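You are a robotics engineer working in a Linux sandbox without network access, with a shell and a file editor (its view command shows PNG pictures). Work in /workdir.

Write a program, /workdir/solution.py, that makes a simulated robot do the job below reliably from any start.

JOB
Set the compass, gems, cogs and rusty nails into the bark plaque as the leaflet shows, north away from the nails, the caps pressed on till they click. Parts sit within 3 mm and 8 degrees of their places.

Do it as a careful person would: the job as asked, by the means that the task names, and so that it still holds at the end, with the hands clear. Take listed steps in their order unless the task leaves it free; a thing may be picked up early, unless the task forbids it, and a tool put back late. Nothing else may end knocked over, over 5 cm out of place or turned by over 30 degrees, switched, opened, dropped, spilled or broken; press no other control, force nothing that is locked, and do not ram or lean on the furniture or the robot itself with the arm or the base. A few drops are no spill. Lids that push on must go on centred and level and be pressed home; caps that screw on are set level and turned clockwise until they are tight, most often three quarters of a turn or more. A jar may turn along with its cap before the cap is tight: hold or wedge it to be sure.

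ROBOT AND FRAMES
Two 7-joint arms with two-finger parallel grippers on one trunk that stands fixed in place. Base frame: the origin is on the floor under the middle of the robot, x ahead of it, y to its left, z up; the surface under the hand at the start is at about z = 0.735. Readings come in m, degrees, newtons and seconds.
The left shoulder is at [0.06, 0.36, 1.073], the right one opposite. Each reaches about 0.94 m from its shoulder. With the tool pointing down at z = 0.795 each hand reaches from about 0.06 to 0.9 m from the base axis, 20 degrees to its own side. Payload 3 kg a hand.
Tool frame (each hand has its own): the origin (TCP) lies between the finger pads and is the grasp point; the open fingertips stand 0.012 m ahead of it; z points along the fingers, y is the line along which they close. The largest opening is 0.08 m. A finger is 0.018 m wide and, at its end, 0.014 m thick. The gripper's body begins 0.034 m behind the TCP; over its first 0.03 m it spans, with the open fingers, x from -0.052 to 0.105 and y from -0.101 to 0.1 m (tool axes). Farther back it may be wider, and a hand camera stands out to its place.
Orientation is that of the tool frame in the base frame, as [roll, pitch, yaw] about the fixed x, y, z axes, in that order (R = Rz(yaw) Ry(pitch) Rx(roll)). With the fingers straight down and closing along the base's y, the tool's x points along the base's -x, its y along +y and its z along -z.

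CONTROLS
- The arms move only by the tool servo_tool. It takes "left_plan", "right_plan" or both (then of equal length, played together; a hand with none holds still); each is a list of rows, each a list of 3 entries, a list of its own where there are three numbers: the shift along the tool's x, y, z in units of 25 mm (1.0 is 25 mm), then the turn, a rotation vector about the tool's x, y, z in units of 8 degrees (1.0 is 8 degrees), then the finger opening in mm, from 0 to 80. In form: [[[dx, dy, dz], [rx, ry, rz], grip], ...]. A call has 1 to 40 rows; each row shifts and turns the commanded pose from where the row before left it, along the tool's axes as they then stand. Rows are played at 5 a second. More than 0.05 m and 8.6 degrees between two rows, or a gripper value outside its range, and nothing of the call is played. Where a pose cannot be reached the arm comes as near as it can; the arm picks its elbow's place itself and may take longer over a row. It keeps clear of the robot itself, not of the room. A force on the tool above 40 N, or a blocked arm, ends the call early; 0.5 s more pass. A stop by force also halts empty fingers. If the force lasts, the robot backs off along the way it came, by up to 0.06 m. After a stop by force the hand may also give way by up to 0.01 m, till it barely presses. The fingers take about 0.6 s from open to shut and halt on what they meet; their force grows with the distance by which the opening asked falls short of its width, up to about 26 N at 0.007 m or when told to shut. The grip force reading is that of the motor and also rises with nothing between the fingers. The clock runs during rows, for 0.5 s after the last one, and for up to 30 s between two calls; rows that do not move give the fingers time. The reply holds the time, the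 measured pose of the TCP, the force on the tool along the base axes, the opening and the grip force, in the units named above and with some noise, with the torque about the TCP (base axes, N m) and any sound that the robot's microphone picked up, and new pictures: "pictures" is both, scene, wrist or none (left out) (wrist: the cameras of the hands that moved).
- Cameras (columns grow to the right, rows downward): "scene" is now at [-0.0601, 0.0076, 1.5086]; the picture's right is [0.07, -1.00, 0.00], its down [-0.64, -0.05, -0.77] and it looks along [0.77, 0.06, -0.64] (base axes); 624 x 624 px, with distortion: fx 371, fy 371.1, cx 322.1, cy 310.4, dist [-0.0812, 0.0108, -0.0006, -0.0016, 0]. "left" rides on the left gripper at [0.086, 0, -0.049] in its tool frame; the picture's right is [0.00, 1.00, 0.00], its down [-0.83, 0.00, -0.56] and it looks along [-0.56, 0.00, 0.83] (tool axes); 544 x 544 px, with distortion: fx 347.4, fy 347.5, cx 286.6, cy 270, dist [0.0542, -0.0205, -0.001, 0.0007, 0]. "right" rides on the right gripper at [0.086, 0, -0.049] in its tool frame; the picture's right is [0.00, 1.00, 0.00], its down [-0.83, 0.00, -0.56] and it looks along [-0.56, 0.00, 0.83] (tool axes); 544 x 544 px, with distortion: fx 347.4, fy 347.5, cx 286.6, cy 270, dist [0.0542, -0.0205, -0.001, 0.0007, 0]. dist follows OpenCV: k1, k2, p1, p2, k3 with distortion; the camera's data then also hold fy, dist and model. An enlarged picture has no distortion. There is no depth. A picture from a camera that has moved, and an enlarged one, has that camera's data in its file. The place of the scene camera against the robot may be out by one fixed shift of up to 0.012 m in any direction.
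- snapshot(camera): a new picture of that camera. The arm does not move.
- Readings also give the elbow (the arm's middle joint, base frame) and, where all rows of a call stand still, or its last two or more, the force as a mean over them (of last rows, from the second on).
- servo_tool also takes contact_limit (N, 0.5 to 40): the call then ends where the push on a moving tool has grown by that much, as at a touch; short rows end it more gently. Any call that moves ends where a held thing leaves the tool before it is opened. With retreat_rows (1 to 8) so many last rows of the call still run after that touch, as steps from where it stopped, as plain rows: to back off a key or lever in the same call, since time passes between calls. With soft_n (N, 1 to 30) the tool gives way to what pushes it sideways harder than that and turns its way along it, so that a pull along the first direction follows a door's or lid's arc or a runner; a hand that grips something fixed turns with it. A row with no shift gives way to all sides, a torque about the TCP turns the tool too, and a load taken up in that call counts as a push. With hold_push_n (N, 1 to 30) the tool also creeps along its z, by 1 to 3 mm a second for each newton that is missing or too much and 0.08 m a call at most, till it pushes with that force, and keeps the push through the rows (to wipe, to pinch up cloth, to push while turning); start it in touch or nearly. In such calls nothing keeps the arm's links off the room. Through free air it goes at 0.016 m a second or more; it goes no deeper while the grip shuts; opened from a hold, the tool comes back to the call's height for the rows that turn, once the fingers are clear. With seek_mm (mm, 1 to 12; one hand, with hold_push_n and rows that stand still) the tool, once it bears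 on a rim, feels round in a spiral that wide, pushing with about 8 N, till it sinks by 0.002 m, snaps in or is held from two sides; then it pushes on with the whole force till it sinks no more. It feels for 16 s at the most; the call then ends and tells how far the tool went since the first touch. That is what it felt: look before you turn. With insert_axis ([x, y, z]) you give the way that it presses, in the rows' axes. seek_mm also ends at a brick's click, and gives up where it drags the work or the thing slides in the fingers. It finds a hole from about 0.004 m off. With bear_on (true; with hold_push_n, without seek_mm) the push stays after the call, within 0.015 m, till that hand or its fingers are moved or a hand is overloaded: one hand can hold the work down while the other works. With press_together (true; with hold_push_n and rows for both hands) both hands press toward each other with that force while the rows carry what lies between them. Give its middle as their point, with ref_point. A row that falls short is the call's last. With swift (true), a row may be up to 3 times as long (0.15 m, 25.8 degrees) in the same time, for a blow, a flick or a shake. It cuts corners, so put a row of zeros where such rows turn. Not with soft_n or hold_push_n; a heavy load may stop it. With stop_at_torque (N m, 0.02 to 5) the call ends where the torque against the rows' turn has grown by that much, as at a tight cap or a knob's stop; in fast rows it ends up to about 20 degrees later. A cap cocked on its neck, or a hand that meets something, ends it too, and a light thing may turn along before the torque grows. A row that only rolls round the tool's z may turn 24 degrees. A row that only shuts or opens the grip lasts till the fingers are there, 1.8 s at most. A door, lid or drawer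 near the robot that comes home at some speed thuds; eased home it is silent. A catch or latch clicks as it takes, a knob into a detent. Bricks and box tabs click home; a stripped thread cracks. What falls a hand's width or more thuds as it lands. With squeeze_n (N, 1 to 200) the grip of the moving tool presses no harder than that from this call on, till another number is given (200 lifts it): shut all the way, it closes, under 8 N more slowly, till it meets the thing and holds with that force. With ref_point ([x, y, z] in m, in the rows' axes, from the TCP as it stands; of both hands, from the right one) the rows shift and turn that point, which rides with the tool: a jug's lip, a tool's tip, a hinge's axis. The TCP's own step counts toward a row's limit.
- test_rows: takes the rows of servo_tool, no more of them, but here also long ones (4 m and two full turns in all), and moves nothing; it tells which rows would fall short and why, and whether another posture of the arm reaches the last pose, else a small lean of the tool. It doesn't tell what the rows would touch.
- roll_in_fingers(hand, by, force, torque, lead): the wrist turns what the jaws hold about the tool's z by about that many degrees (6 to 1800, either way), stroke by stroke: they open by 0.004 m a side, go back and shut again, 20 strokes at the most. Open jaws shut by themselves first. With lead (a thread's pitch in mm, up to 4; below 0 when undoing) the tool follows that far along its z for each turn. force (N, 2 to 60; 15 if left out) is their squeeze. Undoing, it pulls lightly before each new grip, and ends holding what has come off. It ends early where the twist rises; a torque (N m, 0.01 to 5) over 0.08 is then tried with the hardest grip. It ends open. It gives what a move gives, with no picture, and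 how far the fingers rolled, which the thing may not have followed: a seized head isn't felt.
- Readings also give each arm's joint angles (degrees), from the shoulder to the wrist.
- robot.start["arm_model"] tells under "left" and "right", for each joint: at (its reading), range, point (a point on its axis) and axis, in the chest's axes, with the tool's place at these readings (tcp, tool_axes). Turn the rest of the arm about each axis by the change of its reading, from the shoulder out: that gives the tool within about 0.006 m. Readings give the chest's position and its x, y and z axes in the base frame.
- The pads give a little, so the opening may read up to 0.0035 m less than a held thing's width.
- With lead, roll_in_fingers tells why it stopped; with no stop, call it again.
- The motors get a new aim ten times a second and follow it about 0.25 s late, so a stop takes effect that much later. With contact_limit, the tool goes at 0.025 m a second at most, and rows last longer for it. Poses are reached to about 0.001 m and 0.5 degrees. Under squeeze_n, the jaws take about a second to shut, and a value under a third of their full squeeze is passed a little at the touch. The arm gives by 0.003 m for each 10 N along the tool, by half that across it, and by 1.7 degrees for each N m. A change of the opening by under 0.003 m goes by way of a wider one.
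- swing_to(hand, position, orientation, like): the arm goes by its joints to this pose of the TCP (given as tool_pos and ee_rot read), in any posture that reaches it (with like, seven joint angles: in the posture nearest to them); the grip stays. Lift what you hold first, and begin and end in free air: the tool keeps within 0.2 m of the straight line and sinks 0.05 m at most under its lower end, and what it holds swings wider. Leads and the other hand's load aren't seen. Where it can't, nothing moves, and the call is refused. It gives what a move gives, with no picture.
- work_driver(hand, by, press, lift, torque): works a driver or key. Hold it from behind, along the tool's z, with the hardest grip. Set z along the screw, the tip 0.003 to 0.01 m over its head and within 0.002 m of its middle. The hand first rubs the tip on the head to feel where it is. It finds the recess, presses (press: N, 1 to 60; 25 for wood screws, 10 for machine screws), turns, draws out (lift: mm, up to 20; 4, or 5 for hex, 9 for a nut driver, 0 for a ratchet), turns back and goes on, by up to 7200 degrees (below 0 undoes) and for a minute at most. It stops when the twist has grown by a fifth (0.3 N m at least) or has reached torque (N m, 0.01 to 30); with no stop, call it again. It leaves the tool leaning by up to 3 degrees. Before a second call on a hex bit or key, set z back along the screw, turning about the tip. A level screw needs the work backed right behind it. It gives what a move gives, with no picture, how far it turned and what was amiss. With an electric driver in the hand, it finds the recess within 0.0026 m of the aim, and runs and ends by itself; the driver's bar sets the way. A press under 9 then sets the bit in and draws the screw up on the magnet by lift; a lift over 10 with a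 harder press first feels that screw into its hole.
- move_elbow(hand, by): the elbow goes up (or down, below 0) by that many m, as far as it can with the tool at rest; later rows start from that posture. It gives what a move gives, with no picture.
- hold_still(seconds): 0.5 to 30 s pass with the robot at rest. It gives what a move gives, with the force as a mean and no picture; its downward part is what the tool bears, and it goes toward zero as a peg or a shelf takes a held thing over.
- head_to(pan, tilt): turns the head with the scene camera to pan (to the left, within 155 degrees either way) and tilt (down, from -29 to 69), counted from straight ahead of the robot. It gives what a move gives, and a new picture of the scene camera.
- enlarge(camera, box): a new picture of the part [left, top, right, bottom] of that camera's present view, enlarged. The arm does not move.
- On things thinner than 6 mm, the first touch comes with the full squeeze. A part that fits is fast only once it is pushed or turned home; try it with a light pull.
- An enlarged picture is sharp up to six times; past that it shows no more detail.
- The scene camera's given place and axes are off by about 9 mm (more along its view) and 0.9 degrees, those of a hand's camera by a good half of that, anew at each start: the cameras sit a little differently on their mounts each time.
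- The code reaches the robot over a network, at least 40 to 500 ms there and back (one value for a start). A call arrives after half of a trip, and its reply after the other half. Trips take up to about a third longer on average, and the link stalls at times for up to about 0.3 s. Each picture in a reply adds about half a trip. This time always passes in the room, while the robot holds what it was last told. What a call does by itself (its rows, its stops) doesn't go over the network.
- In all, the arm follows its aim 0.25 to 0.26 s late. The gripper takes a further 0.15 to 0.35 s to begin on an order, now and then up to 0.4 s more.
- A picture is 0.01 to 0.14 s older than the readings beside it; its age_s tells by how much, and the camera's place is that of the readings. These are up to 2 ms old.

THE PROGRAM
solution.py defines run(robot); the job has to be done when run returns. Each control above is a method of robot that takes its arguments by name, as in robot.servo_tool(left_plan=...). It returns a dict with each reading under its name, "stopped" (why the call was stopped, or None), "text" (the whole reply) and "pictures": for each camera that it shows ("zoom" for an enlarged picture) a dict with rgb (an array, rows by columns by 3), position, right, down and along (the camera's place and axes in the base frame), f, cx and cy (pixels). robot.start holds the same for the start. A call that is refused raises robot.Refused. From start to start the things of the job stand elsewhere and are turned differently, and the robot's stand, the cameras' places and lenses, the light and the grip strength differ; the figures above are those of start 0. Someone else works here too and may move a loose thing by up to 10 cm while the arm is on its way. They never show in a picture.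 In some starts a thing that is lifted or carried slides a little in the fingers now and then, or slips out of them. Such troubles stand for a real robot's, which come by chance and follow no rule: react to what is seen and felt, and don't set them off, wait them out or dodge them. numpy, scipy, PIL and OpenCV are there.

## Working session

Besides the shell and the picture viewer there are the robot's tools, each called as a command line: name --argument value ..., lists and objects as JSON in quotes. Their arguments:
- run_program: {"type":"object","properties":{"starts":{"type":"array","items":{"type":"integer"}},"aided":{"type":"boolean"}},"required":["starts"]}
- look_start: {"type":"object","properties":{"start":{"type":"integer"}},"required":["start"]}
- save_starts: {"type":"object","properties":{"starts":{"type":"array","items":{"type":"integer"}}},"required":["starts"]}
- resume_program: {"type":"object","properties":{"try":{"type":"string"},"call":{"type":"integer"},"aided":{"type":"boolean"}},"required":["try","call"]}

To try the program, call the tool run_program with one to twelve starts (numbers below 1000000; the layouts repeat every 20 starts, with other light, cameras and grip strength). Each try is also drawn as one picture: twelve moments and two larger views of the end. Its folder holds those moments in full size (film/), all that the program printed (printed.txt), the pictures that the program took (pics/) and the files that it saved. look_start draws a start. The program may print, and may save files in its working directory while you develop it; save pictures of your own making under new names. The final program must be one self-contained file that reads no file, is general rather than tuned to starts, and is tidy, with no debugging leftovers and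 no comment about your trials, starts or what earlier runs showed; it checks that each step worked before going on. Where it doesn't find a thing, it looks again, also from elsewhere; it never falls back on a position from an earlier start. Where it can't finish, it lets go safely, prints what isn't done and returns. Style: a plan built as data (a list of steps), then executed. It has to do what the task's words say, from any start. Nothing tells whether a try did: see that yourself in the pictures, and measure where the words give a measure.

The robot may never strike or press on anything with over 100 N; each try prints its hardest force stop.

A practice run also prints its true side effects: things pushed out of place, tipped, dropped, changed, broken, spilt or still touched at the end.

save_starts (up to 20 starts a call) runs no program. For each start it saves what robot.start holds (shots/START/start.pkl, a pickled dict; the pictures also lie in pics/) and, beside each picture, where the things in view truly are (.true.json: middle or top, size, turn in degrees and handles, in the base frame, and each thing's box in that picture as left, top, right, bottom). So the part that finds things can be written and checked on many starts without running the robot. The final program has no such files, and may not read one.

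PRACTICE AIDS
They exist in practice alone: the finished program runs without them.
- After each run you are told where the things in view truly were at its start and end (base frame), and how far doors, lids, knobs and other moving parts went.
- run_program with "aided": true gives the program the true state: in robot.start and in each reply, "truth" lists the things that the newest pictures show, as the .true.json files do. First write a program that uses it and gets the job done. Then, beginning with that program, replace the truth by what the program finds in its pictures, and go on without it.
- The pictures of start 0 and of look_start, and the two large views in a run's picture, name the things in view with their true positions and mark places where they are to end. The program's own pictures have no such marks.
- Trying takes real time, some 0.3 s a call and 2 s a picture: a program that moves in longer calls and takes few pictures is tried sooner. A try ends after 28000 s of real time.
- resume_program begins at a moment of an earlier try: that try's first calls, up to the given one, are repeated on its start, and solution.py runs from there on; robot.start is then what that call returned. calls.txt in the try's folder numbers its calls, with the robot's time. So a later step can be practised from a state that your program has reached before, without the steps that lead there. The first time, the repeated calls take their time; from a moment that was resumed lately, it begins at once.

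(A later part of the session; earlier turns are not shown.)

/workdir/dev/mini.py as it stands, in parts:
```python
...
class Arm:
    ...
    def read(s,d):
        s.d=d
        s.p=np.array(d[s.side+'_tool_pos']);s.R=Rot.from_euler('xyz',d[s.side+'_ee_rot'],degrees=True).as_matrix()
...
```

```bash
cd /workdir; mkdir -p src; cat > src/1_model.py <<'E'
"""Inlays the bark plaque as its leaflet shows.

The job is the list PLAN. Each step finds a part, measures it with a hand camera, brings it to
its seat and looks whether it sits there. Poses are 4 x 4 matrices in metres. Unless said
otherwise they are given in the plaque's frame: the origin lies in the middle of the plaque's
face, x points north (away from the nails) and z up.
"""
import itertools
from dataclasses import dataclass, field
from functools import cache, cached_property

import cv2
import numpy as np
from scipy import ndimage
from scipy.spatial.transform import Rotation

MM = 0.001
UP = np.array([0.0, 0.0, 1.0])


class Setback(Exception):
    """A step did not go as planned."""


# ------------------------------------------------------------------------------------ geometry

def make_pose(axes=np.eye(3), origin=(0, 0, 0)):
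    pose = np.eye(4)
    pose[:3, :3], pose[:3, 3] = axes, origin
    return pose


def shift(x=0.0, y=0.0, z=0.0):
    return make_pose(origin=(x, y, z))


def turn(axes, degrees):
    return make_pose(Rotation.from_euler(axes, degrees, degrees=True).as_matrix())


def inverse(pose):
    return make_pose(pose[:3, :3].T, -pose[:3, 3] @ pose[:3, :3])


def apply(pose, points):
    return np.asarray(points) @ pose[:3, :3].T + pose[:3, 3]


def nudged(pose, twist):
    """The pose shifted by twist[:3] and turned about its origin by the vector twist[3:]."""
    return make_pose(Rotation.from_rotvec(twist[3:]).as_matrix() @ pose[:3, :3], pose[:3, 3] + twist[:3])


def unit(vectors):
    return vectors / (np.linalg.norm(vectors, axis=-1, keepdims=True) + 1e-12)


def frame(origin, z, x):
    """The pose with this z axis whose x axis is nearest to x."""
    y = unit(np.cross(z, x))
    return make_pose(np.column_stack([np.cross(y, unit(z)), y, unit(z)]), origin)


def angle(a, b):
    return np.degrees(np.arccos(np.clip(unit(a) @ unit(b), -1, 1)))


def distance(a, b):
    return np.linalg.norm(a[:3, 3] - b[:3, 3])


def twist_angle(a, b):
    return np.degrees(np.arccos(np.clip(((a[:3, :3] * b[:3, :3]).sum() - 1) / 2, -1, 1)))


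def wrap(degrees, period=360):
    return (degrees + period / 2) % period - period / 2


def grid(xs, ys, zs):
    return np.stack(np.meshgrid(xs, ys, zs, indexing="ij"), -1).reshape(-1, 3)


def ring(radius, x=0.0, y=0.0, z=0.0, count=48):
    around = np.linspace(0, 2 * np.pi, count, endpoint=False)
    return np.column_stack([x + radius * np.cos(around), y + radius * np.sin(around), np.full(count, z)])


def edges_of(corners):
    """The sides of a closed polygon as rows of (middle, direction)."""
    following = np.roll(corners, -1, axis=0)
    return np.hstack([(corners + following) / 2, unit(following - corners)])


def silhouette(points, eye, count):
    """Evenly spread (point, direction) rows along the outline of a convex body."""
    local = apply(inverse(frame(eye, -eye, np.roll(eye, 1) * (1, -2, 3))), points)
    flat = np.float32(local[:, :2] / local[:, 2:])
    order = cv2.convexHull(flat, returnPoints=False)[:, 0]
    order = np.append(order, order[0])
    run = np.append(0, np.cumsum(np.linalg.norm(np.diff(flat[order], axis=0), axis=1)))
    stops = np.linspace(0, run[-1], count, endpoint=False)
    side = np.searchsorted(run, stops, side="right") - 1
    steps = points[order[side + 1]] - points[order[side]]
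    share = (stops - run[side]) / (run[side + 1] - run[side])
    return np.hstack([points[order[side]] + steps * share[:, None], unit(steps)])


# --------------------------------------------------------------------------------------- parts

@dataclass(eq=False)
class Kind:
    """A sort of part, in mm. Its z axis runs from foot to top, with the origin half way up."""
    name: str
    colour: str
    bodies: tuple           # convex bodies of revolution, each a profile of (radius, height)
    bite: float             # how far the fingertips reach past its middle
    period: float = 0       # degrees after which it looks the same; 0 if it is round
    rims: tuple = ()        # radii of the circles on its top face
    teeth: int = 0
    root: float = 0         # radius between the teeth
    holes: tuple = ()       # distance from the axis and radius of five holes in the face
    domed: bool = False

    @cached_property
    def radius(self):
        return max(r for r, _ in self.bodies[0]) * MM

    @cached_property
    def height(self):
        return max(z for body in self.bodies for _, z in body) * MM

    @cached_property
    def size(self):
        """Radius of the ball that holds it."""
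        return np.hypot(self.radius, self.height / 2)

    @cached_property
    def shells(self):
        return [np.vstack([ring(r * MM, z=z * MM - self.height / 2) for r, z in body]) for body in self.bodies]

    @cached_property
    def rim(self):
        """The outer edge of a flat face."""
        if not self.teeth:
            return edges_of(ring(self.radius))
        along = np.add.outer(np.arange(self.teeth), (-0.02, 0.18, 0.3, 0.42, 0.62, 0.8)).ravel()
        around = along * 2 * np.pi / self.teeth
        radii = np.tile([self.root * MM] + [self.radius] * 3 + [self.root * MM] * 2, self.teeth)
        return edges_of(np.column_stack([radii * np.cos(around), radii * np.sin(around), 0 * radii]))

    @cached_property
    def face(self):
        """All the edges of its top face."""
        circles = [ring(r * MM, count=min(48, int(8 * r))) for r in self.rims]
        if self.holes:
            circles += [ring(self.holes[1] * MM, x, y, count=14) for x, y, _ in ring(self.holes[0] * MM, count=5)]
        return np.vstack([self.rim] + [edges_of(circle) for circle in circles])

    def edges(self, pose, eye):
        """(point, direction) rows of the edges that a camera at eye sees."""
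        eye = apply(inverse(pose), eye)
        near = np.array([0, 0, np.sign(eye[2]) * self.height / 2, 0, 0, 0])
        if self.teeth:
            outward = np.cross(self.rim[:, 3:], UP)
            facing = (outward @ unit(eye) > 0.15) & (unit(self.rim[:, :3]) @ unit(eye * (1, 1, 0)) > 0.5)
            rows = [self.face + near, self.rim[facing] - near]
        else:
            rows = [silhouette(shell, eye, count) for shell, count in zip(self.shells, (64, 24))]
            if self.rims and eye[2] > 0:
                rows.append(self.face + near)
        rows = np.vstack(rows)
        return np.hstack([apply(pose, rows[:, :3]), rows[:, 3:] @ pose[:3, :3].T])

    def depth(self, pose):
        """How far it reaches below its middle."""
        return -(self.shells[0] @ pose[2, :3]).min()


def disc(radius, height):
    return ((radius, 0), (radius, height)),


def dome(radius, shoulder, height):
    arc = np.linspace(0, np.pi / 2, 9)
    return ((radius, 0), *zip(radius * np.cos(arc), shoulder + (height - shoulder) * np.sin(arc))),


BEZEL = Kind("brass bezel", "brass", disc(27, 13), bite=0.7, rims=(23.5,))
COMPASS = Kind("compass", "black", disc(22.5, 16), bite=0.2, period=360, rims=(21,))
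TEAL_GEM = Kind("teal gem", "teal", dome(11, 10, 18), bite=3.2, domed=True)
ORANGE_GEM = Kind("orange gem", "orange", dome(11, 10, 18), bite=3.2, domed=True)
LARGE_COG = Kind("large cog", "brass", disc(22, 8), bite=2.7, period=360, rims=(3,), teeth=14, root=19,
                 holes=(12.1, 3.3))
MEDIUM_COG = Kind("medium cog", "copper", disc(17, 8), bite=2.7, period=360, rims=(3,), teeth=11, root=14,
                  holes=(9.35, 2.55))
SMALL_COG = Kind("small cog", "steel", disc(13, 8), bite=2.7, period=40, rims=(3,), teeth=9, root=10)
CAP = Kind("cap", "black", dome(7.5, 11, 14), bite=5, domed=True)
NAIL = Kind("nail", "rust", (((3.5, 2), (3.5, 138), (0.3, 150)), ((6, 0), (6, 2.5))), bite=3.5)

# ------------------------------------------------------------------------------ plaque and plan

TABLE_IN_BASE = 0.735                   # height of the table in the robot's base frame
TABLE, BOARD = -40 * MM, -22 * MM       # heights of the table and the work board
POCKET_FLOOR, BEZEL_FLOOR, PIN_TOP = -5 * MM, 1 * MM, 16 * MM
BEZEL_POCKET, TEAL_POCKET, ORANGE_POCKET = np.array([(72, -12), (58, 37), (28, -41)]) * MM
PINS = np.array([(8, 28), (-1, -11.5), (-17, -38.5)]) * MM
GROOVES = np.array([-50, -71, -92]) * MM
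E
cat > src/2_vision.py <<'E'


# -------------------------------------------------------------------------------------- vision

BOARD_COLOUR = np.array([1.13, 1.0, 0.68])


class View:
    """An undistorted picture and the pose of the camera that took it."""

    def __init__(self, picture, pose, gain=1.0):
        self.rgb = np.float32(cv2.GaussianBlur(np.float32(picture["rgb"]), (0, 0), 0.9) * gain)
        self.pose = pose
        self.focus, self.middle = picture["f"], np.array([picture["cx"], picture["cy"]])

    @property
    def eye(self):
        return self.pose[:3, 3]

    @cached_property
    def tones(self):
        """Brightness, redness and blueness, each on a log scale."""
        red, green, blue = np.moveaxis(np.log(self.rgb + 12), -1, 0)
        return np.dstack([(red + green + blue) / 3, red - green, blue - green])

    def project(self, points):
        local = (points - self.eye) @ self.pose[:3, :3]
        return local[..., :2] / np.maximum(local[..., 2:], MM) * self.focus + self.middle

    def ray(self, pixel):
        return unit(self.pose[:3, :3] @ np.append((pixel - self.middle) / self.focus, 1))

    def scale(self, point):
        """Pixels per metre at this point."""
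        return self.focus / max((point - self.eye) @ self.pose[:3, 2], 0.03)

    def shows(self, points):
        pixels = self.project(points)
        return ((pixels > 1) & (pixels < np.array(self.rgb.shape[1::-1]) - 2)).all(-1)

    def sample(self, image, points):
        """The image's values at a two-dimensional array of points."""
        return cv2.remap(image, np.float32(self.project(points)), None, cv2.INTER_LINEAR,
                         borderMode=cv2.BORDER_REPLICATE)

    def from_above(self, image, xs, ys, z):
        return self.sample(image, grid(xs, ys, z).reshape(len(xs), len(ys), 3))

    def find_edges(self, edges, reach, light=None):
        """Normals of the edges, the way along them to the picture's edge, and its weight.

        With the image light, only edges count that are light on their left.
        """
        normals = unit(np.cross(edges[:, 3:], self.eye - edges[:, :3]))
        step = reach / 8
        across = edges[:, None, :3] + normals[:, None] * np.arange(-10, 11)[:, None] * step
        values = self.sample(self.tones if light is None else light, across)
        drop = values[:, :-2] - values[:, 2:]
        contrast = np.linalg.norm(drop, axis=-1) if light is None else np.maximum(drop, 0)
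        inner = contrast[:, 1:-1]
        peaks = (inner >= contrast[:, :-2]) & (inner >= contrast[:, 2:])
        best = (np.sqrt(inner) * peaks * np.exp(-(np.arange(-8, 9) / 9) ** 2)).argmax(1)
        rows = np.arange(len(edges))
        before, peak, after = (contrast[rows, best + k] for k in range(3))
        fine = np.clip((after - before) / (2 * (2 * peak - before - after) + 1e-6), -0.5, 0.5)
        weights = peaks[rows, best] * self.shows(edges[:, :3]) * peak ** 2 / (peak ** 2 + 0.05 ** 2)
        return normals, (best - 8 + fine) * step, weights


def solve(jacobian, offsets, weights, leeway, drift, tolerance):
    """The robust least-squares step for values that have drifted from a guess with this leeway."""
    step, trust = np.zeros(len(leeway)), weights
    for _ in range(4):
        weighted = jacobian.T * trust / (2 * tolerance) ** 2
        step = np.linalg.solve(weighted @ jacobian + np.diag(leeway ** -2.0),
                               weighted @ offsets - drift / leeway ** 2)
        trust = weights / (1 + ((offsets - jacobian @ step) / tolerance) ** 2)
    return step


def twist_rows(points, normals, origin):
    """How far each point moves along its normal under a twist about origin."""
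    return np.hstack([normals, np.cross(points - origin, normals)])


# Bare wood in the bark, as circles of (radius, x, y, z), and half the width of a groove.
BARE_SPOTS = [(27.5 * MM, *BEZEL_POCKET, -2 * MM), (11.5 * MM, *TEAL_POCKET, -2 * MM),
              (11.5 * MM, *ORANGE_POCKET, -2 * MM)] + [(8.2 * MM, *pin, 0) for pin in PINS]
BARE_GROOVE = 4.0 * MM


def plaque_edges():
    rows = [edges_of(ring(*spot, count=40)) for spot in BARE_SPOTS]
    rows += [(x + side * BARE_GROOVE, y, -1.5 * MM, 0, side, 0)
             for x in GROOVES for side in (-1, 1) for y in np.linspace(-0.05, 0.05, 16)]
    return np.vstack(rows)


def match_plaque(view, span, headings, cell=2 * MM):
    """How well and where, within span of the origin, the plaque's pattern shows."""
    xs = np.arange(-span - 0.13, span + 0.13, cell)
    seen = np.sqrt(view.from_above(cv2.GaussianBlur(view.rgb[..., 1], (0, 0), 1), xs, xs, 0))
    inner = xs[:round(0.26 / cell)] + span
    best = (-1, None)
    for heading in headings:
        x, y, _ = apply(turn("z", -heading), grid(inner, inner, 0)).T
        light = (abs(x) > 0.112) | (abs(y) > 0.059) | (abs(x[:, None] - GROOVES) < BARE_GROOVE).any(1)
        for radius, spot_x, spot_y, _ in BARE_SPOTS:
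            light |= np.hypot(x - spot_x, y - spot_y) < radius
        pattern = cv2.GaussianBlur(np.float32(light).reshape(len(inner), -1), (0, 0), 1)
        scores = cv2.matchTemplate(*(image - cv2.GaussianBlur(image, (0, 0), 0.02 / cell)
                                     for image in (seen, pattern)), cv2.TM_CCOEFF_NORMED)
        _, score, _, (column, row) = cv2.minMaxLoc(scores)
        if score > best[0]:
            best = score, shift(row * cell - span, column * cell - span) @ turn("z", heading)
    return best


def colour_gain(views):
    """The gains that give the board beside the plaque its proper colour."""
    beside = grid(np.linspace(-0.12, 0.12, 30), (-0.11, -0.095, -0.08, 0.08, 0.095, 0.11), BOARD)
    colours = np.vstack([view.sample(view.rgb, beside[None])[0][view.shows(beside)] for view in views]) + 1
    return BOARD_COLOUR / np.median(colours / colours[:, 1:2], axis=0)


def calibrate(shots, plaque, mount, plaque_leeway, mount_leeway):
    """Fits the plaque's pose in the base frame and a camera's pose on its carrier.

    The shots are pairs of a picture and the carrier's pose. Gives both poses, the camera's
    colour gain and the share of the plaque's edges that lie where they should.
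    """
    edges = plaque_edges()
    views = [View(picture, inverse(plaque) @ carrier @ mount) for picture, carrier in shots]
    rough = [match_plaque(view, 0.04, (-2, 0, 2), 1 * MM)[1] for view in views]
    leeway, drift = np.concatenate([plaque_leeway, mount_leeway]), np.zeros(12)
    for reach in np.array([0, 3, 3, 2, 1.5, 1.5, 1.2]) * MM:
        gain, equations = colour_gain(views), []
        for view, seen in zip(views, rough):
            light = np.float32(np.sqrt(np.maximum(view.rgb @ (gain * (-0.1, 1, -0.8)), 0)) / 8)
            normals, offsets, weights = view.find_edges(edges, reach or MM, light)
            if not reach:
                offsets = ((apply(seen, edges[:, :3]) - edges[:, :3]) * normals).sum(1)
                weights = view.shows(edges[:, :3])
            by_camera = twist_rows(edges[:, :3], normals, view.eye).reshape(-1, 3) @ view.pose[:3, :3]
            equations.append(np.column_stack([twist_rows(edges[:, :3], normals, 0), -by_camera.reshape(-1, 6),
                                              offsets, weights]))
        table = np.vstack(equations)
        step = solve(table[:, :12], table[:, 12], table[:, 13], leeway, drift, (reach or 8 * MM) / 4)
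        drift += step
        plaque, mount = plaque @ nudged(np.eye(4), step[:6]), mount @ nudged(np.eye(4), step[6:])
        for view, (_, carrier) in zip(views, shots):
            view.pose = inverse(plaque) @ carrier @ mount
    agreement = min(np.average(abs(rows[:, 12]) < 0.6 * MM, weights=rows[:, 13] + 1e-9) for rows in equations)
    return plaque, mount, gain, agreement
E
cat > dev/lib.py <<'E'
import glob,sys,types
m=types.ModuleType('sol');sys.modules['sol']=m
src=''.join(open(f).read() for f in sorted(glob.glob('/workdir/src/[0-9]_*.py')))
open('/tmp/sol_all.py','w').write(src)
exec(compile(src,'/tmp/sol_all.py','exec'),m.__dict__)
globals().update({k:v for k,v in m.__dict__.items() if not k.startswith('__')});sol=m
import pickle
np.set_printoptions(suppress=True,linewidth=200,precision=2)
E
cat > dev/tcal.py <<'E'
from lib import *
LOG=pickle.load(open('/workdir/runs/007_start5/log.pkl','rb'))
MOUNT=shift(0.086,0,-0.0498)@turn('xyz',[-34.25,0,90])
def tw(T): return np.r_[T[:3,3]*1000,Rotation.from_matrix(T[:3,:3]).as_rotvec()*1000]
import time
for side in ('right','left'):
    sh=[(d['pictures']['zoom'],make_pose(R,p)) for t,p,R,d in LOG if t==side+' plaque']
    for idx in (range(10),[0,3,5,9],[1,3,4,8],[0,5,7,9],[0,5,9]):
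        t=time.time()
        P,M,g,a=calibrate([sh[i] for i in idx],shift(0.63,0.015,0.775),MOUNT,np.array([.02,.02,.003,1e-4,1e-4,.05]),np.array([.006]*3+[.012]*3))
        print(side,tw(shift(-.622,-.025,-.775)@P),tw(inverse(MOUNT)@M),g,round(a,2),round(time.time()-t,1))
E
python3 dev/tcal.py
```

```text
right [-0.07  0.15 -0.87  0.    0.   -0.33] [-5.12 -2.41  0.18 -2.85  4.65 -4.36] [1.   1.   0.94] 0.81 0.8
right [-0.02  0.13 -1.31  0.    0.   -2.93] [-4.53 -2.59  0.56 -2.69  2.48 -2.05] [1.   1.   0.94] 0.87 0.3
right [-0.1   0.2  -0.76  0.   -0.   -0.39] [-5.35 -2.21 -0.05 -2.03  5.92 -3.18] [1.   1.   0.94] 0.87 0.3
right [-0.13  0.06 -0.07  0.    0.   -0.13] [-5.04 -2.07 -0.39 -3.13  4.46 -4.59] [1.   1.   0.94] 0.86 0.4
right [-0.01  0.17 -1.03  0.    0.   -3.59] [-4.47 -2.69  0.49 -3.59  2.32 -2.18] [1.   1.   0.94] 0.88 0.3
left [-0.08  0.03 -0.44  0.    0.    3.12] [ 6.04  2.6  -1.07 -4.45 -7.9   3.45] [1.03 1.   0.92] 0.88 1.0
left [-0.09  0.05 -0.34  0.    0.    0.77] [ 6.18  2.63 -1.16 -4.59 -8.51  5.29] [1.03 1.   0.92] 0.91 0.4
left [-0.12 -0.06 -0.66 -0.    0.    7.94] [ 5.4   2.83 -0.92 -2.96 -4.86 -1.53] [1.03 1.   0.92] 0.9 0.4
left [-0.1   0.05  0.2   0.   -0.    1.66] [ 6.39  2.84 -1.67 -4.8  -9.15  5.23] [1.03 1.   0.92] 0.9 0.4
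left [ 0.    0.02 -1.12  0.    0.    1.78] [ 6.19  2.37 -0.53 -4.   -8.26  5.45] [1.03 1.   0.92] 0.9 0.3
```

```bash
cd /workdir; cat > src/4_room.py <<'E'


# ----------------------------------------------------------------------------------- obstacles

@dataclass
class Block:
    """A box whose upright edges are rounded; a cylinder if they are rounded all the way."""
    pose: np.ndarray
    half: tuple
    rounding: float = 0


def slab(x, y, top):
    """A block on the table, between the x and y limits in mm."""
    return Block(shift(np.mean(x) * MM, np.mean(y) * MM, top - 0.1), (np.ptp(x) * MM / 2, np.ptp(y) * MM / 2, 0.1))


def cylinder(pose, radius, height):
    return Block(pose, (radius, radius, height / 2), radius)


WORK_BOARD = slab((-145, 155), (-370, 370), BOARD)
PLAQUE = slab((-112, 112), (-60, 60), 0)
FIXTURES = [
    slab((-900, 900), (-1500, 1500), TABLE), WORK_BOARD, PLAQUE,
    slab((-124, 124), (-18, 18), -8 * MM), slab((-18, 18), (-71, 71), -8 * MM),     # cleats
    slab((-40, 96), (145, 155), -6 * MM), slab((-40, 96), (245, 255), -6 * MM),     # nail rack
    slab((-150, 175), (408, 660), 48 * MM), slab((-110, 140), (440, 630), 75 * MM),  # washing basket
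    slab((-150, 250), (-700, -398), 5 * MM),                                        # folded shirts
] + [cylinder(shift(*pin, PIN_TOP / 2), 2.5 * MM, PIN_TOP) for pin in PINS]
LEAFLET_SLOPE = 25


def leaflet_block(foot):
    """The leaflet, leaning back from the pose of its lower edge."""
    return Block(foot @ turn("y", LEAFLET_SLOPE) @ shift(0.05, 0, 0.15), (0.05, 0.31, 0.16))


@cache
def hand_points(opening):
    """Points on the hand in the tool's frame and the extra room that each needs; opening in mm."""
    finger = [grid(np.linspace(-9, 9, 5), np.linspace(0, 14, 4), (-6, 1, 5, 9)),
              grid(np.linspace(-6.5, 6.5, 4), np.linspace(0, 14, 4), 12),
              grid((-10, 0, 10), (12, 20), -15), grid((-10.5, 0, 10.5), (11, 18, 26), (-24, -32))]
    finger = np.vstack(finger) + (0, opening / 2, 0)
    body = [grid(np.linspace(-x, x, count), np.linspace(-102, 102, 19), z)
            for x, count, z in ((20, 5, -34), (26, 2, -55), (32, 2, -90))]
    body += [grid((-54, -42, -30), (-18, 0, 18), (-45, -65, -86)),      # box on its back
             grid((74, 86, 98), (-13, 0, 13), -48), grid(112, (-13, 0, 13), (-60, -85))]    # camera
    body += [ring(radius, z=z, count=16) for radius, z in ((48, -110), (75, -135), (75, -200), (75, -270))]
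    points = np.vstack([finger, finger * (1, -1, 1), *body]) * MM
    return points, (np.arange(len(points)) >= 2 * len(finger)) * 2 * MM


class Room:
    """Measures gaps to a set of blocks. Height over a level top counts fourfold."""

    def __init__(self, blocks):
        self.blocks = list(blocks)
        poses = np.array([inverse(block.pose) for block in blocks])
        self.axes = np.float32(poses[:, :3, :3].transpose(1, 0, 2))
        self.offsets = np.float32(poses[:, :3, 3].T[..., None])
        self.rounding = np.float32([[block.rounding] for block in blocks])
        self.half = np.float32([block.half for block in blocks]).T[..., None]
        self.stretch = np.float32(np.where(abs(poses[:, 2, 2:3]) > 0.98, 4, 1))

    def gaps(self, points, padding=0):
        x, y, z = abs(self.axes @ np.float32(points.T) + self.offsets) - self.half - np.float32(padding)
        x, y, z = x + self.rounding, y + self.rounding, z * self.stretch
        flat = np.hypot(np.maximum(x, 0), np.maximum(y, 0)) + np.minimum(np.maximum(x, y), 0) - self.rounding
        return (np.hypot(np.maximum(flat, 0), np.maximum(z, 0)) + np.minimum(np.maximum(flat, z), 0)).min(0)

    def hand_gap(self, tool, opening):
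        points, padding = hand_points(round(opening / MM))
        return self.gaps(apply(tool, points), padding).min()

    def hidden_share(self, points, eye):
        along = np.geomspace(0.01, 1, 24)[:, None, None]
        gaps = self.gaps((points + along * (eye - points)).reshape(-1, 3))
        return (gaps.reshape(len(along), -1).min(0) < 0).mean()


def ground(x, y):
    """Height of the table, board or plaque at this place."""
    for block, top in ((PLAQUE, 0), (WORK_BOARD, BOARD)):
        if (abs((x, y) - block.pose[:2, 3]) < block.half[:2]).all():
            return top
    return TABLE
E
cat > src/5_arm.py <<'E'


# ---------------------------------------------------------------------------- cameras and arms

HAND_CAMERA = shift(0.086, 0, -0.0498) @ turn("xyz", (-34.25, 0, 90))
FINGERTIP = 12 * MM


def tool_pose(position, yaw=0.0, lean=0.0, roll=0.0):
    """Fingers down. At yaw 0 the camera looks north; a positive lean raises it."""
    return make_pose(turn("ZYX", (yaw, lean, roll))[:3, :3] * (-1, 1, -1), position)


def tool_angles(tool):
    return Rotation.from_matrix(tool[:3, :3] * (-1, 1, -1)).as_euler("ZYX", degrees=True)


def stated_pose(picture):
    return frame(picture["position"], picture["along"], picture["right"])


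class Camera:
    """A camera on a carrier: the head or a tool."""

    def __init__(self, robot, name, mount):
        self.robot, self.name, self.mount = robot, name, mount
        self.lens = robot.start["pictures"].get(name) or robot.snapshot(camera=name)["pictures"][name]
        self.carrier = stated_pose(self.lens)       # in the base frame
        self.plaque = np.eye(4)                     # in the base frame
        self.gain = np.ones(3)

    @property
    def pose(self):
        return inverse(self.plaque) @ self.carrier @ self.mount

    def picture(self, points):
        """An enlarged picture that holds these points."""
        lens, size = self.lens, len(self.lens["rgb"])
        local = apply(inverse(self.pose), points)
        flat = np.clip(local[:, :2] / np.maximum(local[:, 2:], 0.02), -1.2, 1.2)
        pixels = flat * (1 + lens["dist"][0] * (flat ** 2).sum(1, keepdims=True)) * lens["f"]
        pixels = np.clip(pixels + (lens["cx"], lens["cy"]), 0, size)
        side = int(np.clip(np.ptp(pixels, axis=0).max(), size / 6, size))
        left, top = (int(v) for v in np.clip((pixels.min(0) + pixels.max(0) - side) / 2, 0, size - side))
        return self.robot.enlarge(camera=self.name, box=[left, top, left + side, top + side])["pictures"]["zoom"]

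    def view(self, middle, radius):
        around = middle + ring(radius, count=8) @ frame(middle, middle - self.pose[:3, 3], self.pose[:3, 0])[:3, :3].T
        return View(self.picture(around), self.pose, self.gain)

    def plaque_shot(self):
        return self.picture(grid((-0.105, 0.11), (-0.075, 0.075), 0)), self.carrier

    def calibrate(self, shots, plaque_leeway, mount_leeway):
        plaque, mount, gain, agreement = calibrate(shots, self.plaque, self.mount, plaque_leeway, mount_leeway)
        if agreement < 0.55:
            raise Setback(f"the {self.name} camera cannot make out the plaque")
        self.plaque, self.mount, self.gain = plaque, mount, gain


class Arm:
    def __init__(self, robot, side):
        self.robot, self.side = robot, side
        self.inward = 1 if side == "right" else -1
        self.camera = Camera(robot, side, HAND_CAMERA)
        self.shoulder = np.add(robot.start["arm_model"][side]["point"][0], robot.start["chest position"])
        self.read(robot.start)
        self.commanded = self.camera.carrier        # in the base frame
        self.opening = min(self.width, 0.08)

    def read(self, reply):
        self.camera.carrier = shift(*reply[f"{self.side}_tool_pos"]) @ turn("xyz", reply[f"{self.side}_ee_rot"])
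        self.width = reply[f"{self.side}_gripper_width"]
        self.heard = str(reply.get("heard", ""))

    @property
    def at(self):
        return inverse(self.camera.plaque) @ self.camera.carrier

    @property
    def aim(self):
        return inverse(self.camera.plaque) @ self.commanded

    def wrist(self, tool):
        """From the shoulder to the wrist."""
        return apply(tool, (0, 0, -0.207)) - apply(inverse(self.camera.plaque), self.shoulder)

    def easy_yaw(self, tool):
        """The yaw at which the last joint stands in the middle of its range."""
        x, y, _ = self.wrist(tool)
        return np.degrees(np.arctan2(y, x)) + 45 * self.inward

    def coordinates(self, tool):
        """Position, yaw, lean and roll, with the yaw counted the way that the wrist can turn."""
        yaw, lean, roll = tool_angles(tool)
        easy = self.easy_yaw(tool)
        return np.array([*tool[:3, 3], easy + wrap(yaw - easy), lean, roll])

    def strain(self, tool):
        """A cost that grows toward the limits of the arm's reach and of its wrist."""
        twist = abs(self.coordinates(tool)[3] - self.easy_yaw(tool))
        stretch = np.linalg.norm(self.wrist(tool))
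        return twist / 400 + max(twist - 135, 0) / 6 + stretch + max(stretch - 0.76, 0) * 80

    def between(self, start, goal, stride, swing=8.0):
        a, b = self.coordinates(start), self.coordinates(goal)
        count = int(max(distance(start, goal) / stride, abs(b - a)[3:].sum() / swing)) + 1
        return [tool_pose(c[:3], *c[3:]) for c in np.linspace(a, b, count + 1)[1:]]

    def rows(self, poses):
        steps = [inverse(a) @ b for a, b in zip([self.aim] + poses, poses)]
        return [[(step[:3, 3] / 0.025).tolist(),
                 (Rotation.from_matrix(step[:3, :3]).as_rotvec(degrees=True) / 8).tolist(),
                 float(np.clip(self.opening / MM, 0, 80))] for step in steps]

    def path(self, goals, stride, swing=8.0):
        return [pose for a, b in zip([self.aim, *goals], goals) for pose in self.between(a, b, stride, swing)]

    def play(self, poses, **options):
        reply = self.robot.servo_tool(**{f"{self.side}_plan": self.rows(poses)}, **options)
        self.read(reply)
        self.commanded = self.camera.plaque @ poses[-1]
        return reply["stopped"]

    def move(self, *goals, stride=0.045, rest=2):
        """Moves through free air and comes to rest."""
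        poses = self.path(goals, stride) + [goals[-1]] * rest
        for first in range(0, len(poses), 40):
            if stopped := self.play(poses[first:first + 40]):
                self.commanded = self.camera.carrier
                raise Setback(f"the {self.side} arm {stopped}")
        if distance(self.at, goals[-1]) > 8 * MM or twist_angle(self.at, goals[-1]) > 3:
            self.commanded = self.camera.carrier
            raise Setback(f"the {self.side} arm fell short of its goal")

    def route(self, start, goal, room, opening):
        """Waypoints up from start, across above everything in the way, and down to goal."""
        if distance(start, goal) < 0.03 and twist_angle(start, goal) < 15:
            return [goal]
        for height, back in ((0.06, 0), (0.09, 0), (0.13, 0), (0.13, 0.04), (0.18, 0.07), (0.24, 0.1)):
            over = [shift(-back, 0, max(height - pose[2, 3], 0)) @ pose for pose in (start, goal)]
            margin = min(0.015, *(room.hand_gap(pose, opening) for pose in (start, goal)))
            if all(room.hand_gap(pose, opening) >= margin - MM for pose in self.between(*over, 0.02)):
                break
        return [over[0]] * (distance(over[0], start) > MM) + [over[1]] * (distance(over[1], goal) > MM) + [goal]

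    def reaches(self, *goals):
        for stride, swing in ((0.1, 25), (0.2, 50), (0.4, 90)):
            if len(poses := self.path(goals, stride, swing)) <= 40:
                break
        try:
            return "fall short" not in self.robot.test_rows(**{f"{self.side}_plan": self.rows(poses)})["text"]
        except self.robot.Refused:
            return False

    def travel(self, goal, room, **options):
        self.move(*self.route(self.aim, goal, room, max(self.width, self.opening)), **options)

    @property
    def rest_pose(self):
        return inverse(self.camera.plaque) @ tool_pose((0.42, -0.5 * self.inward, 1.03), 20 * self.inward)

    def park(self, room):
        if distance(self.aim, self.rest_pose) > 0.02:
            self.travel(self.rest_pose, room, rest=0)

    def face(self, target, radius, room, earlier=(), reach=0.16):
        """Goes where the camera sees the target well, and from another side than the earlier views."""
        probes = target + np.vstack([ring(0.7 * radius, count=6), [(0, 0, 0)]]) + (0, 0, 3 * MM)
        yaw_now, options = self.coordinates(self.aim)[3], []
        for yaw, (slant, lean), far in itertools.product(range(0, 360, 20), ((36, 0), (20, 0), (50, -12), (20, 20)),
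                                                         (0, 0.05)):
            tool = tool_pose((0, 0, 0), yaw, lean)
            eye = target + apply(turn("ZY", (yaw, -slant)), UP * (reach + far))
            tool[:3, 3] = eye - apply(tool, self.camera.mount[:3, 3])
            cost = abs(slant - 36) / 50 + abs(lean) / 50 + 10 * far + self.strain(tool)
            cost += abs(self.coordinates(tool)[3] - yaw_now) / 200
            cost += sum(max(45 - angle(eye - target, view.eye - target), 0) / 12 for view in earlier)
            if tool[2, 3] > 0.04:
                options.append((cost + 5 * room.hidden_share(probes, eye), tool))
        options.sort(key=lambda option: option[0])
        clear = (tool for _, tool in options if room.hand_gap(tool, 0.08) > 0.012)
        for tool in itertools.islice(clear, 12):
            route = self.route(self.aim, tool, room, max(self.width, self.opening))
            if self.reaches(*route):
                return self.move(*route)
        raise Setback(f"the {self.side} hand finds no place to look from")
E
sed -i 's/\[over\[0\]\] \* (distance(over\[0\], start) > MM) + \[over\[1\]\] \* (distance(over\[1\], goal) > MM) + \[goal\]/[pose for pose, end in zip(over, (start, goal)) if distance(pose, end) > MM] + [goal]/' src/5_arm.py
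cat > dev/rec.py <<'E'


# ======== DEV RECORDER
import pickle as _pk, time as _time, traceback as _tb, os as _os, sys as _sys
_LOG = {'views': [], 'calls': [], 'notes': []}
_F = [None]
np.set_printoptions(suppress=True, linewidth=200, precision=1)
def _p(*a):
    if _F[0] is None: _F[0] = open('trace.txt', 'w')
    print(*a, file=_F[0], flush=True)
class _Rec:
    def __init__(s, r): s._r = r; s.start = r.start; s.Refused = r.Refused; s.nz = 0; s.truth = r.start.get('truth'); s.t = 0
    def __getattr__(s, n):
        f = getattr(s._r, n)
        def g(**k):
            d = f(**k)
            if d.get('truth') is not None: s.truth = d['truth']
            s.t = d.get('time_s', s.t)
            if n == 'enlarge': s.nz += 1
            ex = [l for l in d['text'].split('\n') if not l.startswith(('left_', 'right_', 'left j', 'right j', 'time', 'chest', 'head', 'every row')) and 'times; it has' not in l]
            side = 'left' if 'left_plan' in k or k.get('hand') == 'left' else 'right'
            if n in ('servo_tool', 'swing_to'):
                _p('   .', s.t, side[0], n[:2], len(k.get(side + '_plan', [])), {a: b for a, b in k.items() if 'plan' not in a}, d[side + '_tool_pos'], d[side + '_ee_rot'], 'w', d[side + '_gripper_width'], 'F', d[side + '_ft_force'], 'q', [round(q) for q in d[side + '_joint angles']], *ex)
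            elif ex: _p('   .', n, *[e[:260] for e in ex])
            return d
        return g
_pic0 = Camera.picture
def _pic(self, points):
    p = _pic0(self, points)
    _LOG['views'].append(dict(i=self.robot.nz - 1, cam=self.name, carrier=self.carrier, mount=self.mount, plaque=self.plaque, gain=self.gain, f=p['f'], cx=p['cx'], cy=p['cy'], truth=self.robot.truth, tag=_TAG[0], t=self.robot.t, middle=np.mean(points, 0), by=[f.name for f in _tb.extract_stack()[-6:-1]]))
    return p
Camera.picture = _pic
_TAG = ['']
_run0 = run
def run(robot):
    r = _Rec(robot); _LOG['robot'] = None; _TAG.append(r)
    try: _run0(r)
    except Exception: print(_tb.format_exc()); _p(_tb.format_exc())
    _pk.dump(_LOG, open('log.pkl', 'wb'))
    _p('END t', r.t, 'cpu', _time.process_time(), 'zooms', r.nz)
E
cat > dev/collect.py <<'E'

NAMES={'bezel':BEZEL,'compass':COMPASS,'teal':TEAL_GEM,'orange':ORANGE_GEM,'large brass':LARGE_COG,'copper':MEDIUM_COG,'small steel':SMALL_COG,'dome cap':CAP,'nail':NAIL}
def run(robot):
    T={}
    def upd():
        for t in robot.truth or []:
            if 'centre' in t: T.setdefault((t['name'],round(t['centre'][0]*50),round(t['centre'][1]*50)),t)
    upd()
    arms=[Arm(robot,'right'),Arm(robot,'left')]
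    paths=[a.path([shift(0,0,max(0,1.03-a.aim[2,3]))@a.aim,a.rest_pose],0.045) for a in arms];n=max(map(len,paths))
    reply=robot.servo_tool(**{a.side+'_plan':a.rows(p+p[-1:]*(n-len(p))) for a,p in zip(arms,paths)})
    for a in arms: a.read(reply);a.commanded=a.rest_pose
    head=Camera(robot,'scene',np.eye(4))
    head.carrier=stated_pose(robot.head_to(pan=0,tilt=47)['pictures']['scene']);upd()
    head.plaque=shift(0.65,0,0.775)
    sc,P=match_plaque(head.view(np.zeros(3),0.36),0.25,range(-30,31,5))
    head.plaque=head.plaque@P;_p('plaque',sc,head.plaque[:3,3]*1000)
    _TAG[0]='headcal';head.calibrate([head.plaque_shot()],np.array([1e-5]*5+[0.1]),np.array([0.01]*3+[0.016]*3))
    _TAG[0]='survey'
    for y in (-0.28,0,0.28): head.view(np.array([-0.04,y,BOARD]),0.19);upd()
    room=Room(FIXTURES+[leaflet_block(shift(0.175,0,TABLE))])
    for a in arms: a.camera.plaque=head.plaque
    done=set()
    for a in arms:
        _TAG[0]='cal';shots=[]
        for x,y,z,yaw,lean in ((-0.07,-0.09,0.15,0,0),(-0.02,0.06,0.13,-20,10),(0,-0.08,0.12,90,-10),(-0.02,0,0.14,170,10)):
            a.travel(tool_pose((x,y*a.inward,z),yaw*a.inward,lean),room,rest=3);shots.append(a.camera.plaque_shot());upd()
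        a.camera.calibrate(shots,np.array([.02,.02,.001,1e-5,1e-5,.05]),np.array([.006]*3+[.012]*3))
        _p('cal',a.camera.plaque[:3,3]*1000,a.camera.plaque[1,0]*1000)
        _TAG[0]='back'
        for y in (-0.07,-0.24):
            a.travel(tool_pose((0.12,y*a.inward,0.17),150*a.inward,10),room);a.camera.view(np.array([0.165,y*a.inward,TABLE]),0.13);upd()
        while 1:
            todo=[(k,t) for k,t in T.items() if k not in done and any(n in k[0] for n in NAMES) and (t['centre'][1]-a.camera.plaque[1,3]-0.0)*a.inward<0.001]
            if not todo: break
            k,t=min(todo,key=lambda kt:np.linalg.norm(kt[1]['centre']-a.camera.carrier[:3,3]));done.add(k)
            kind=[v for n,v in NAMES.items() if n in k[0]][0]
            if kind is NAIL: done|={q for q in T if 'nail' in q[0]}
            c=apply(inverse(a.camera.plaque),t['centre']);_TAG[0]=('part',kind.name,t);views=[]
            for i in range(2 if kind.domed or t['tilt'] else 1):
                try: a.face(c,kind.radius,room,views,0.2 if kind is NAIL else 0.16)
                except Setback as e: _p(e);continue
                views.append(a.camera.view(c,kind.size+0.025))
        a.park(room)
E
cat src/[0-9]_*.py dev/collect.py dev/rec.py > solution.py
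```

```text
(no output)
```

run_program --starts '[4,6,15]' --aided true

```text
start 4: the program ran to its end; ended at 95 s after 81 calls; force stops 0; side effects: none; picture: runs/009_start4/film.png
truly, at the start (base frame, m): brass bezel middle [0.587, -0.141, 0.759], turned 176.0 degrees; large compass middle [0.762, -0.055, 0.761], turned 81.0 degrees; teal resin gem middle [0.591, 0.211, 0.762], turned -163.0 degrees; orange resin gem middle [0.561, 0.169, 0.762], turned 142.0 degrees; large brass cog middle [0.489, 0.02, 0.739], turned -106.0 degrees; medium copper cog middle [0.792, -0.206, 0.757], turned -155.0 degrees; small steel cog middle [0.68, -0.079, 0.757], turned -171.0 degrees; long rusty nail middle [0.652, 0.275, 0.768], turned -90.0 degrees; long rusty nail middle [0.7, 0.275, 0.768], turned -90.0 degrees; long rusty nail middle [0.748, 0.275, 0.768], turned -90.0 degrees; black dome cap middle [0.854, 0.044, 0.743], turned 162.0 degrees; black dome cap middle [0.704, 0.162, 0.76], turned -60.0 degrees; blue work t-shirt middle [0.679, 0.602, 0.785], its own corners (two of the hem, then the upper outer ends) [[0.636, 0.503, 0.741], [0.654, 0.535, 0.74], [0.719, 0.505, 0.769], [0.704, 0.505, 0.743]], the middle of its top edge [0.7, 0.66, 0.818], 12% lying open; bark plaque middle [0.672, 0.075, 0.772], turned -90.0 degrees; washing basket middle [0.685, 0.605, 0.777], turned -180.0 degrees; plaque work board middle [0.677, 0.075, 0.751], turned -90.0 degrees
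truly, at the end (base frame, m): brass bezel middle [0.587, -0.141, 0.759], turned 176.0 degrees; large compass middle [0.762, -0.055, 0.761], turned 81.0 degrees; teal resin gem middle [0.591, 0.211, 0.762], turned -163.0 degrees; orange resin gem middle [0.561, 0.169, 0.762], turned 142.0 degrees; large brass cog middle [0.489, 0.02, 0.739], turned -106.0 degrees; medium copper cog middle [0.792, -0.206, 0.757], turned -155.0 degrees; small steel cog middle [0.68, -0.079, 0.757], turned -171.0 degrees; long rusty nail middle [0.652, 0.275, 0.768], turned -90.0 degrees; long rusty nail middle [0.7, 0.275, 0.768], turned -90.0 degrees; long rusty nail middle [0.748, 0.275, 0.768], turned -90.0 degrees; black dome cap middle [0.496, -0.09, 0.742], turned -50.0 degrees; black dome cap middle [0.854, 0.044, 0.743], turned 162.0 degrees; black dome cap middle [0.704, 0.162, 0.76], turned -60.0 degrees; blue work t-shirt middle [0.679, 0.602, 0.785], its own corners (two of the hem, then the upper outer ends) [[0.636, 0.503, 0.741], [0.654, 0.535, 0.74], [0.719, 0.505, 0.769], [0.704, 0.505, 0.743]], the middle of its top edge [0.7, 0.66, 0.818], 12% lying open; washing basket middle [0.685, 0.605, 0.777], turned -180.0 degrees; folded blue t-shirt middle [0.714, -0.474, 0.764], turned -89.0 degrees

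start 6: the program ran to its end; ended at 123 s after 87 calls; force stops 0; side effects: none; picture: runs/009_start6/film.png
truly, at the start (base frame, m): brass bezel middle [0.602, -0.094, 0.759], turned 117.0 degrees; large compass middle [0.787, -0.236, 0.755], turned -35.0 degrees; teal resin gem middle [0.76, -0.166, 0.762], turned 53.0 degrees; orange resin gem middle [0.591, -0.34, 0.762], turned 50.0 degrees; large brass cog middle [0.523, -0.252, 0.757], turned 72.0 degrees; medium copper cog middle [0.466, 0.021, 0.749], turned -23.0 degrees; small steel cog middle [0.741, -0.113, 0.757], turned -7.0 degrees; long rusty nail middle [0.602, 0.225, 0.768], turned -90.0 degrees; long rusty nail middle [0.65, 0.225, 0.768], turned -90.0 degrees; long rusty nail middle [0.698, 0.225, 0.768], turned -90.0 degrees; black dome cap middle [0.467, -0.043, 0.742], turned 99.0 degrees; black dome cap middle [0.784, 0.119, 0.742], turned 91.0 degrees; black dome cap middle [0.753, 0.29, 0.76], turned 98.0 degrees; blue work t-shirt middle [0.629, 0.551, 0.785], its own corners (two of the hem, then the upper outer ends) [[0.586, 0.453, 0.741], [0.605, 0.485, 0.74], [0.669, 0.455, 0.769], [0.654, 0.455, 0.743]], the middle of its top edge [0.651, 0.61, 0.818], 12% lying open; bark plaque middle [0.622, 0.025, 0.772], turned -90.0 degrees; plaque work board middle [0.627, 0.025, 0.751], turned -90.0 degrees
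truly, at the end (base frame, m): brass bezel middle [0.602, -0.094, 0.759], turned 117.0 degrees; large compass middle [0.787, -0.236, 0.755], turned -35.0 degrees; teal resin gem middle [0.76, -0.166, 0.762], turned 53.0 degrees; orange resin gem middle [0.591, -0.34, 0.762], turned 50.0 degrees; large brass cog middle [0.523, -0.252, 0.757], turned 72.0 degrees; medium copper cog middle [0.466, 0.021, 0.749], turned -23.0 degrees; small steel cog middle [0.741, -0.113, 0.757], turned -7.0 degrees; long rusty nail middle [0.602, 0.225, 0.768], turned -90.0 degrees; long rusty nail middle [0.65, 0.225, 0.768], turned -90.0 degrees; long rusty nail middle [0.698, 0.225, 0.768], turned -90.0 degrees; black dome cap middle [0.467, -0.043, 0.742], turned 99.0 degrees; black dome cap middle [0.784, 0.119, 0.742], turned 91.0 degrees; black dome cap middle [0.753, 0.29, 0.76], turned 98.0 degrees; blue work t-shirt middle [0.629, 0.551, 0.785], its own corners (two of the hem, then the upper outer ends) [[0.586, 0.453, 0.741], [0.605, 0.485, 0.74], [0.669, 0.455, 0.769], [0.654, 0.455, 0.743]], the middle of its top edge [0.651, 0.61, 0.818], 12% lying open; washing basket middle [0.635, 0.555, 0.777], turned 180.0 degrees; folded blue t-shirt middle [0.664, -0.524, 0.764], turned -89.0 degrees

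start 15: the program ran to its end; ended at 12 s after 10 calls; force stops 0; side effects: none; picture: runs/009_start15/film.png
truly, at the start (base frame, m): brass bezel middle [0.521, 0.256, 0.756], turned 123.0 degrees; large compass middle [0.74, -0.08, 0.761], turned -159.0 degrees; teal resin gem middle [0.852, 0.131, 0.746], turned 95.0 degrees; orange resin gem middle [0.496, 0.083, 0.744], turned -84.0 degrees; large brass cog middle [0.648, -0.225, 0.757], turned 127.0 degrees; medium copper cog middle [0.588, 0.002, 0.757], turned -82.0 degrees; small steel cog middle [0.625, -0.137, 0.757], turned 111.0 degrees; long rusty nail middle [0.652, 0.325, 0.768], turned -90.0 degrees; long rusty nail middle [0.7, 0.325, 0.768], turned -90.0 degrees; long rusty nail middle [0.748, 0.325, 0.768], turned -90.0 degrees; black dome cap middle [0.497, 0.008, 0.742], turned -135.0 degrees; black dome cap middle [0.64, 0.43, 0.76], turned -105.0 degrees; black dome cap middle [0.77, 0.219, 0.76], turned -165.0 degrees; bark plaque middle [0.672, 0.125, 0.772], turned -90.0 degrees; plaque work board middle [0.677, 0.125, 0.751], turned -90.0 degrees; folded blue t-shirt middle [0.714, -0.424, 0.764], turned -89.0 degrees
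truly, at the end (base frame, m): brass bezel middle [0.521, 0.256, 0.756], turned 123.0 degrees; large compass middle [0.74, -0.08, 0.761], turned -159.0 degrees; teal resin gem middle [0.852, 0.131, 0.746], turned 95.0 degrees; orange resin gem middle [0.496, 0.083, 0.744], turned -84.0 degrees; medium copper cog middle [0.588, 0.002, 0.757], turned -82.0 degrees; long rusty nail middle [0.652, 0.325, 0.768], turned -90.0 degrees; long rusty nail middle [0.7, 0.325, 0.768], turned -90.0 degrees; long rusty nail middle [0.748, 0.325, 0.768], turned -90.0 degrees; black dome cap middle [0.497, 0.008, 0.742], turned -135.0 degrees; black dome cap middle [0.64, 0.43, 0.76], turned -105.0 degrees; black dome cap middle [0.77, 0.219, 0.76], turned -165.0 degrees; bark plaque middle [0.672, 0.125, 0.772], turned -90.0 degrees; plaque work board middle [0.677, 0.125, 0.751], turned -90.0 degrees; plaque leaflet middle [0.957, 0.112, 0.868], turned -89.0 degrees; blue work t-shirt middle [0.679, 0.652, 0.785], its own corners (two of the hem, then the upper outer ends) [[0.636, 0.553, 0.741], [0.654, 0.585, 0.74], [0.719, 0.555, 0.769], [0.704, 0.555, 0.743]], the middle of its top edge [0.7, 0.71, 0.818], 12% lying open; washing basket middle [0.685, 0.655, 0.777], turned -180.0 degrees
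Traceback (most recent call last):
  File "solution.py", line 718, in run
    try: _run0(r)
         ~~~~~^^^
  File "solution.py", line 664, in run
    a.travel(tool_pose((x,y*a.inward,z),yaw*a.inward,lean),room,rest=3);shots.append(a.camera.plaque_shot());upd()
    ~~~~~~~~^^^^^^^^^^^^^^^^^^^^^^^^^^^^^^^^^^^^^^^^^^^^^^^^^^^^^^^^^^^
  File "solution.py", line 607, in travel
    self.move(*self.route(self.aim, goal, room, max(self.width, self.opening)), **options)
    ~~~~~~~~~^^^^^^^^^^^^^^^^^^^^^^^^^^^^^^^^^^^^^^^^^^^^^^^^^^^^^^^^^^^^^^^^^^^^^^^^^^^^^
  File "solution.py", line 584, in move
    raise Setback(f"the {self.side} arm fell short of its goal")
<run_path>.Setback: the right arm fell short of its goal
```

```bash
cd /workdir; for d in runs/009* runs/010* runs/011*; do echo $d; grep -v '^   \. [0-9]' $d/trace.txt | cut -c1-250; grep '^   \. [0-9]' $d/trace.txt | grep -v '\]$' | cut -c1-450; done; df -h . | tail -1; du -sh runs
```

```text
runs/009_start15
plaque 0.6893869638442993 [666. 138. 775.]
Traceback (most recent call last):
  File "solution.py", line 718, in run
    try: _run0(r)
         ~~~~~^^^
  File "solution.py", line 664, in run
    a.travel(tool_pose((x,y*a.inward,z),yaw*a.inward,lean),room,rest=3);shots.append(a.camera.plaque_shot());upd()
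    ~~~~~~~~^^^^^^^^^^^^^^^^^^^^^^^^^^^^^^^^^^^^^^^^^^^^^^^^^^^^^^^^^^^
  File "solution.py", line 607, in travel
    self.move(*self.route(self.aim, goal, room, max(self.width, self.opening)), **options)
    ~~~~~~~~~^^^^^^^^^^^^^^^^^^^^^^^^^^^^^^^^^^^^^^^^^^^^^^^^^^^^^^^^^^^^^^^^^^^^^^^^^^^^^
  File "solution.py", line 584, in move
    raise Setback(f"the {self.side} arm fell short of its goal")
<run_path>.Setback: the right arm fell short of its goal

END t 12.0 cpu 0.728315618 zooms 6
   . 12.0 r se 7 {} [0.6367, 0.1793, 0.9062] [179.9, -8.7, 163.0] w 0.08 F [0.1, 0.1, 0.8] q [38, 71, 9, 28, -1, 85, 59] right hand out of reach, approached as far as the arm can: row 4 (row 4: the arm is stretched; short by 0.02 m and 3.0 degrees)
runs/009_start4
plaque 0.6434865593910217 [642.  66. 775.]
cal [671.8  75.4 774.9] 0.7357553191971158
cal [671.8  75.1 774.2] 0.9487485885371748
END t 95.4 cpu 3.490717809 zooms 33
runs/009_start6
plaque 0.7271080017089844 [602.  30. 775.]
cal [621.9  25.  773.8] -1.9583169652012722
cal [621.9  25.  774.6] -0.06537065802557031
END t 123.0 cpu 3.539508805 zooms 35
runs/010*
runs/011*
/dev/vda        252G  1.7G   80G   2% /
222M	runsgrep: runs/010*/trace.txt: No such file or directory
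grep: runs/010*/trace.txt: No such file or directory
grep: runs/011*/trace.txt: No such file or directory
grep: runs/011*/trace.txt: No such file or directory
```

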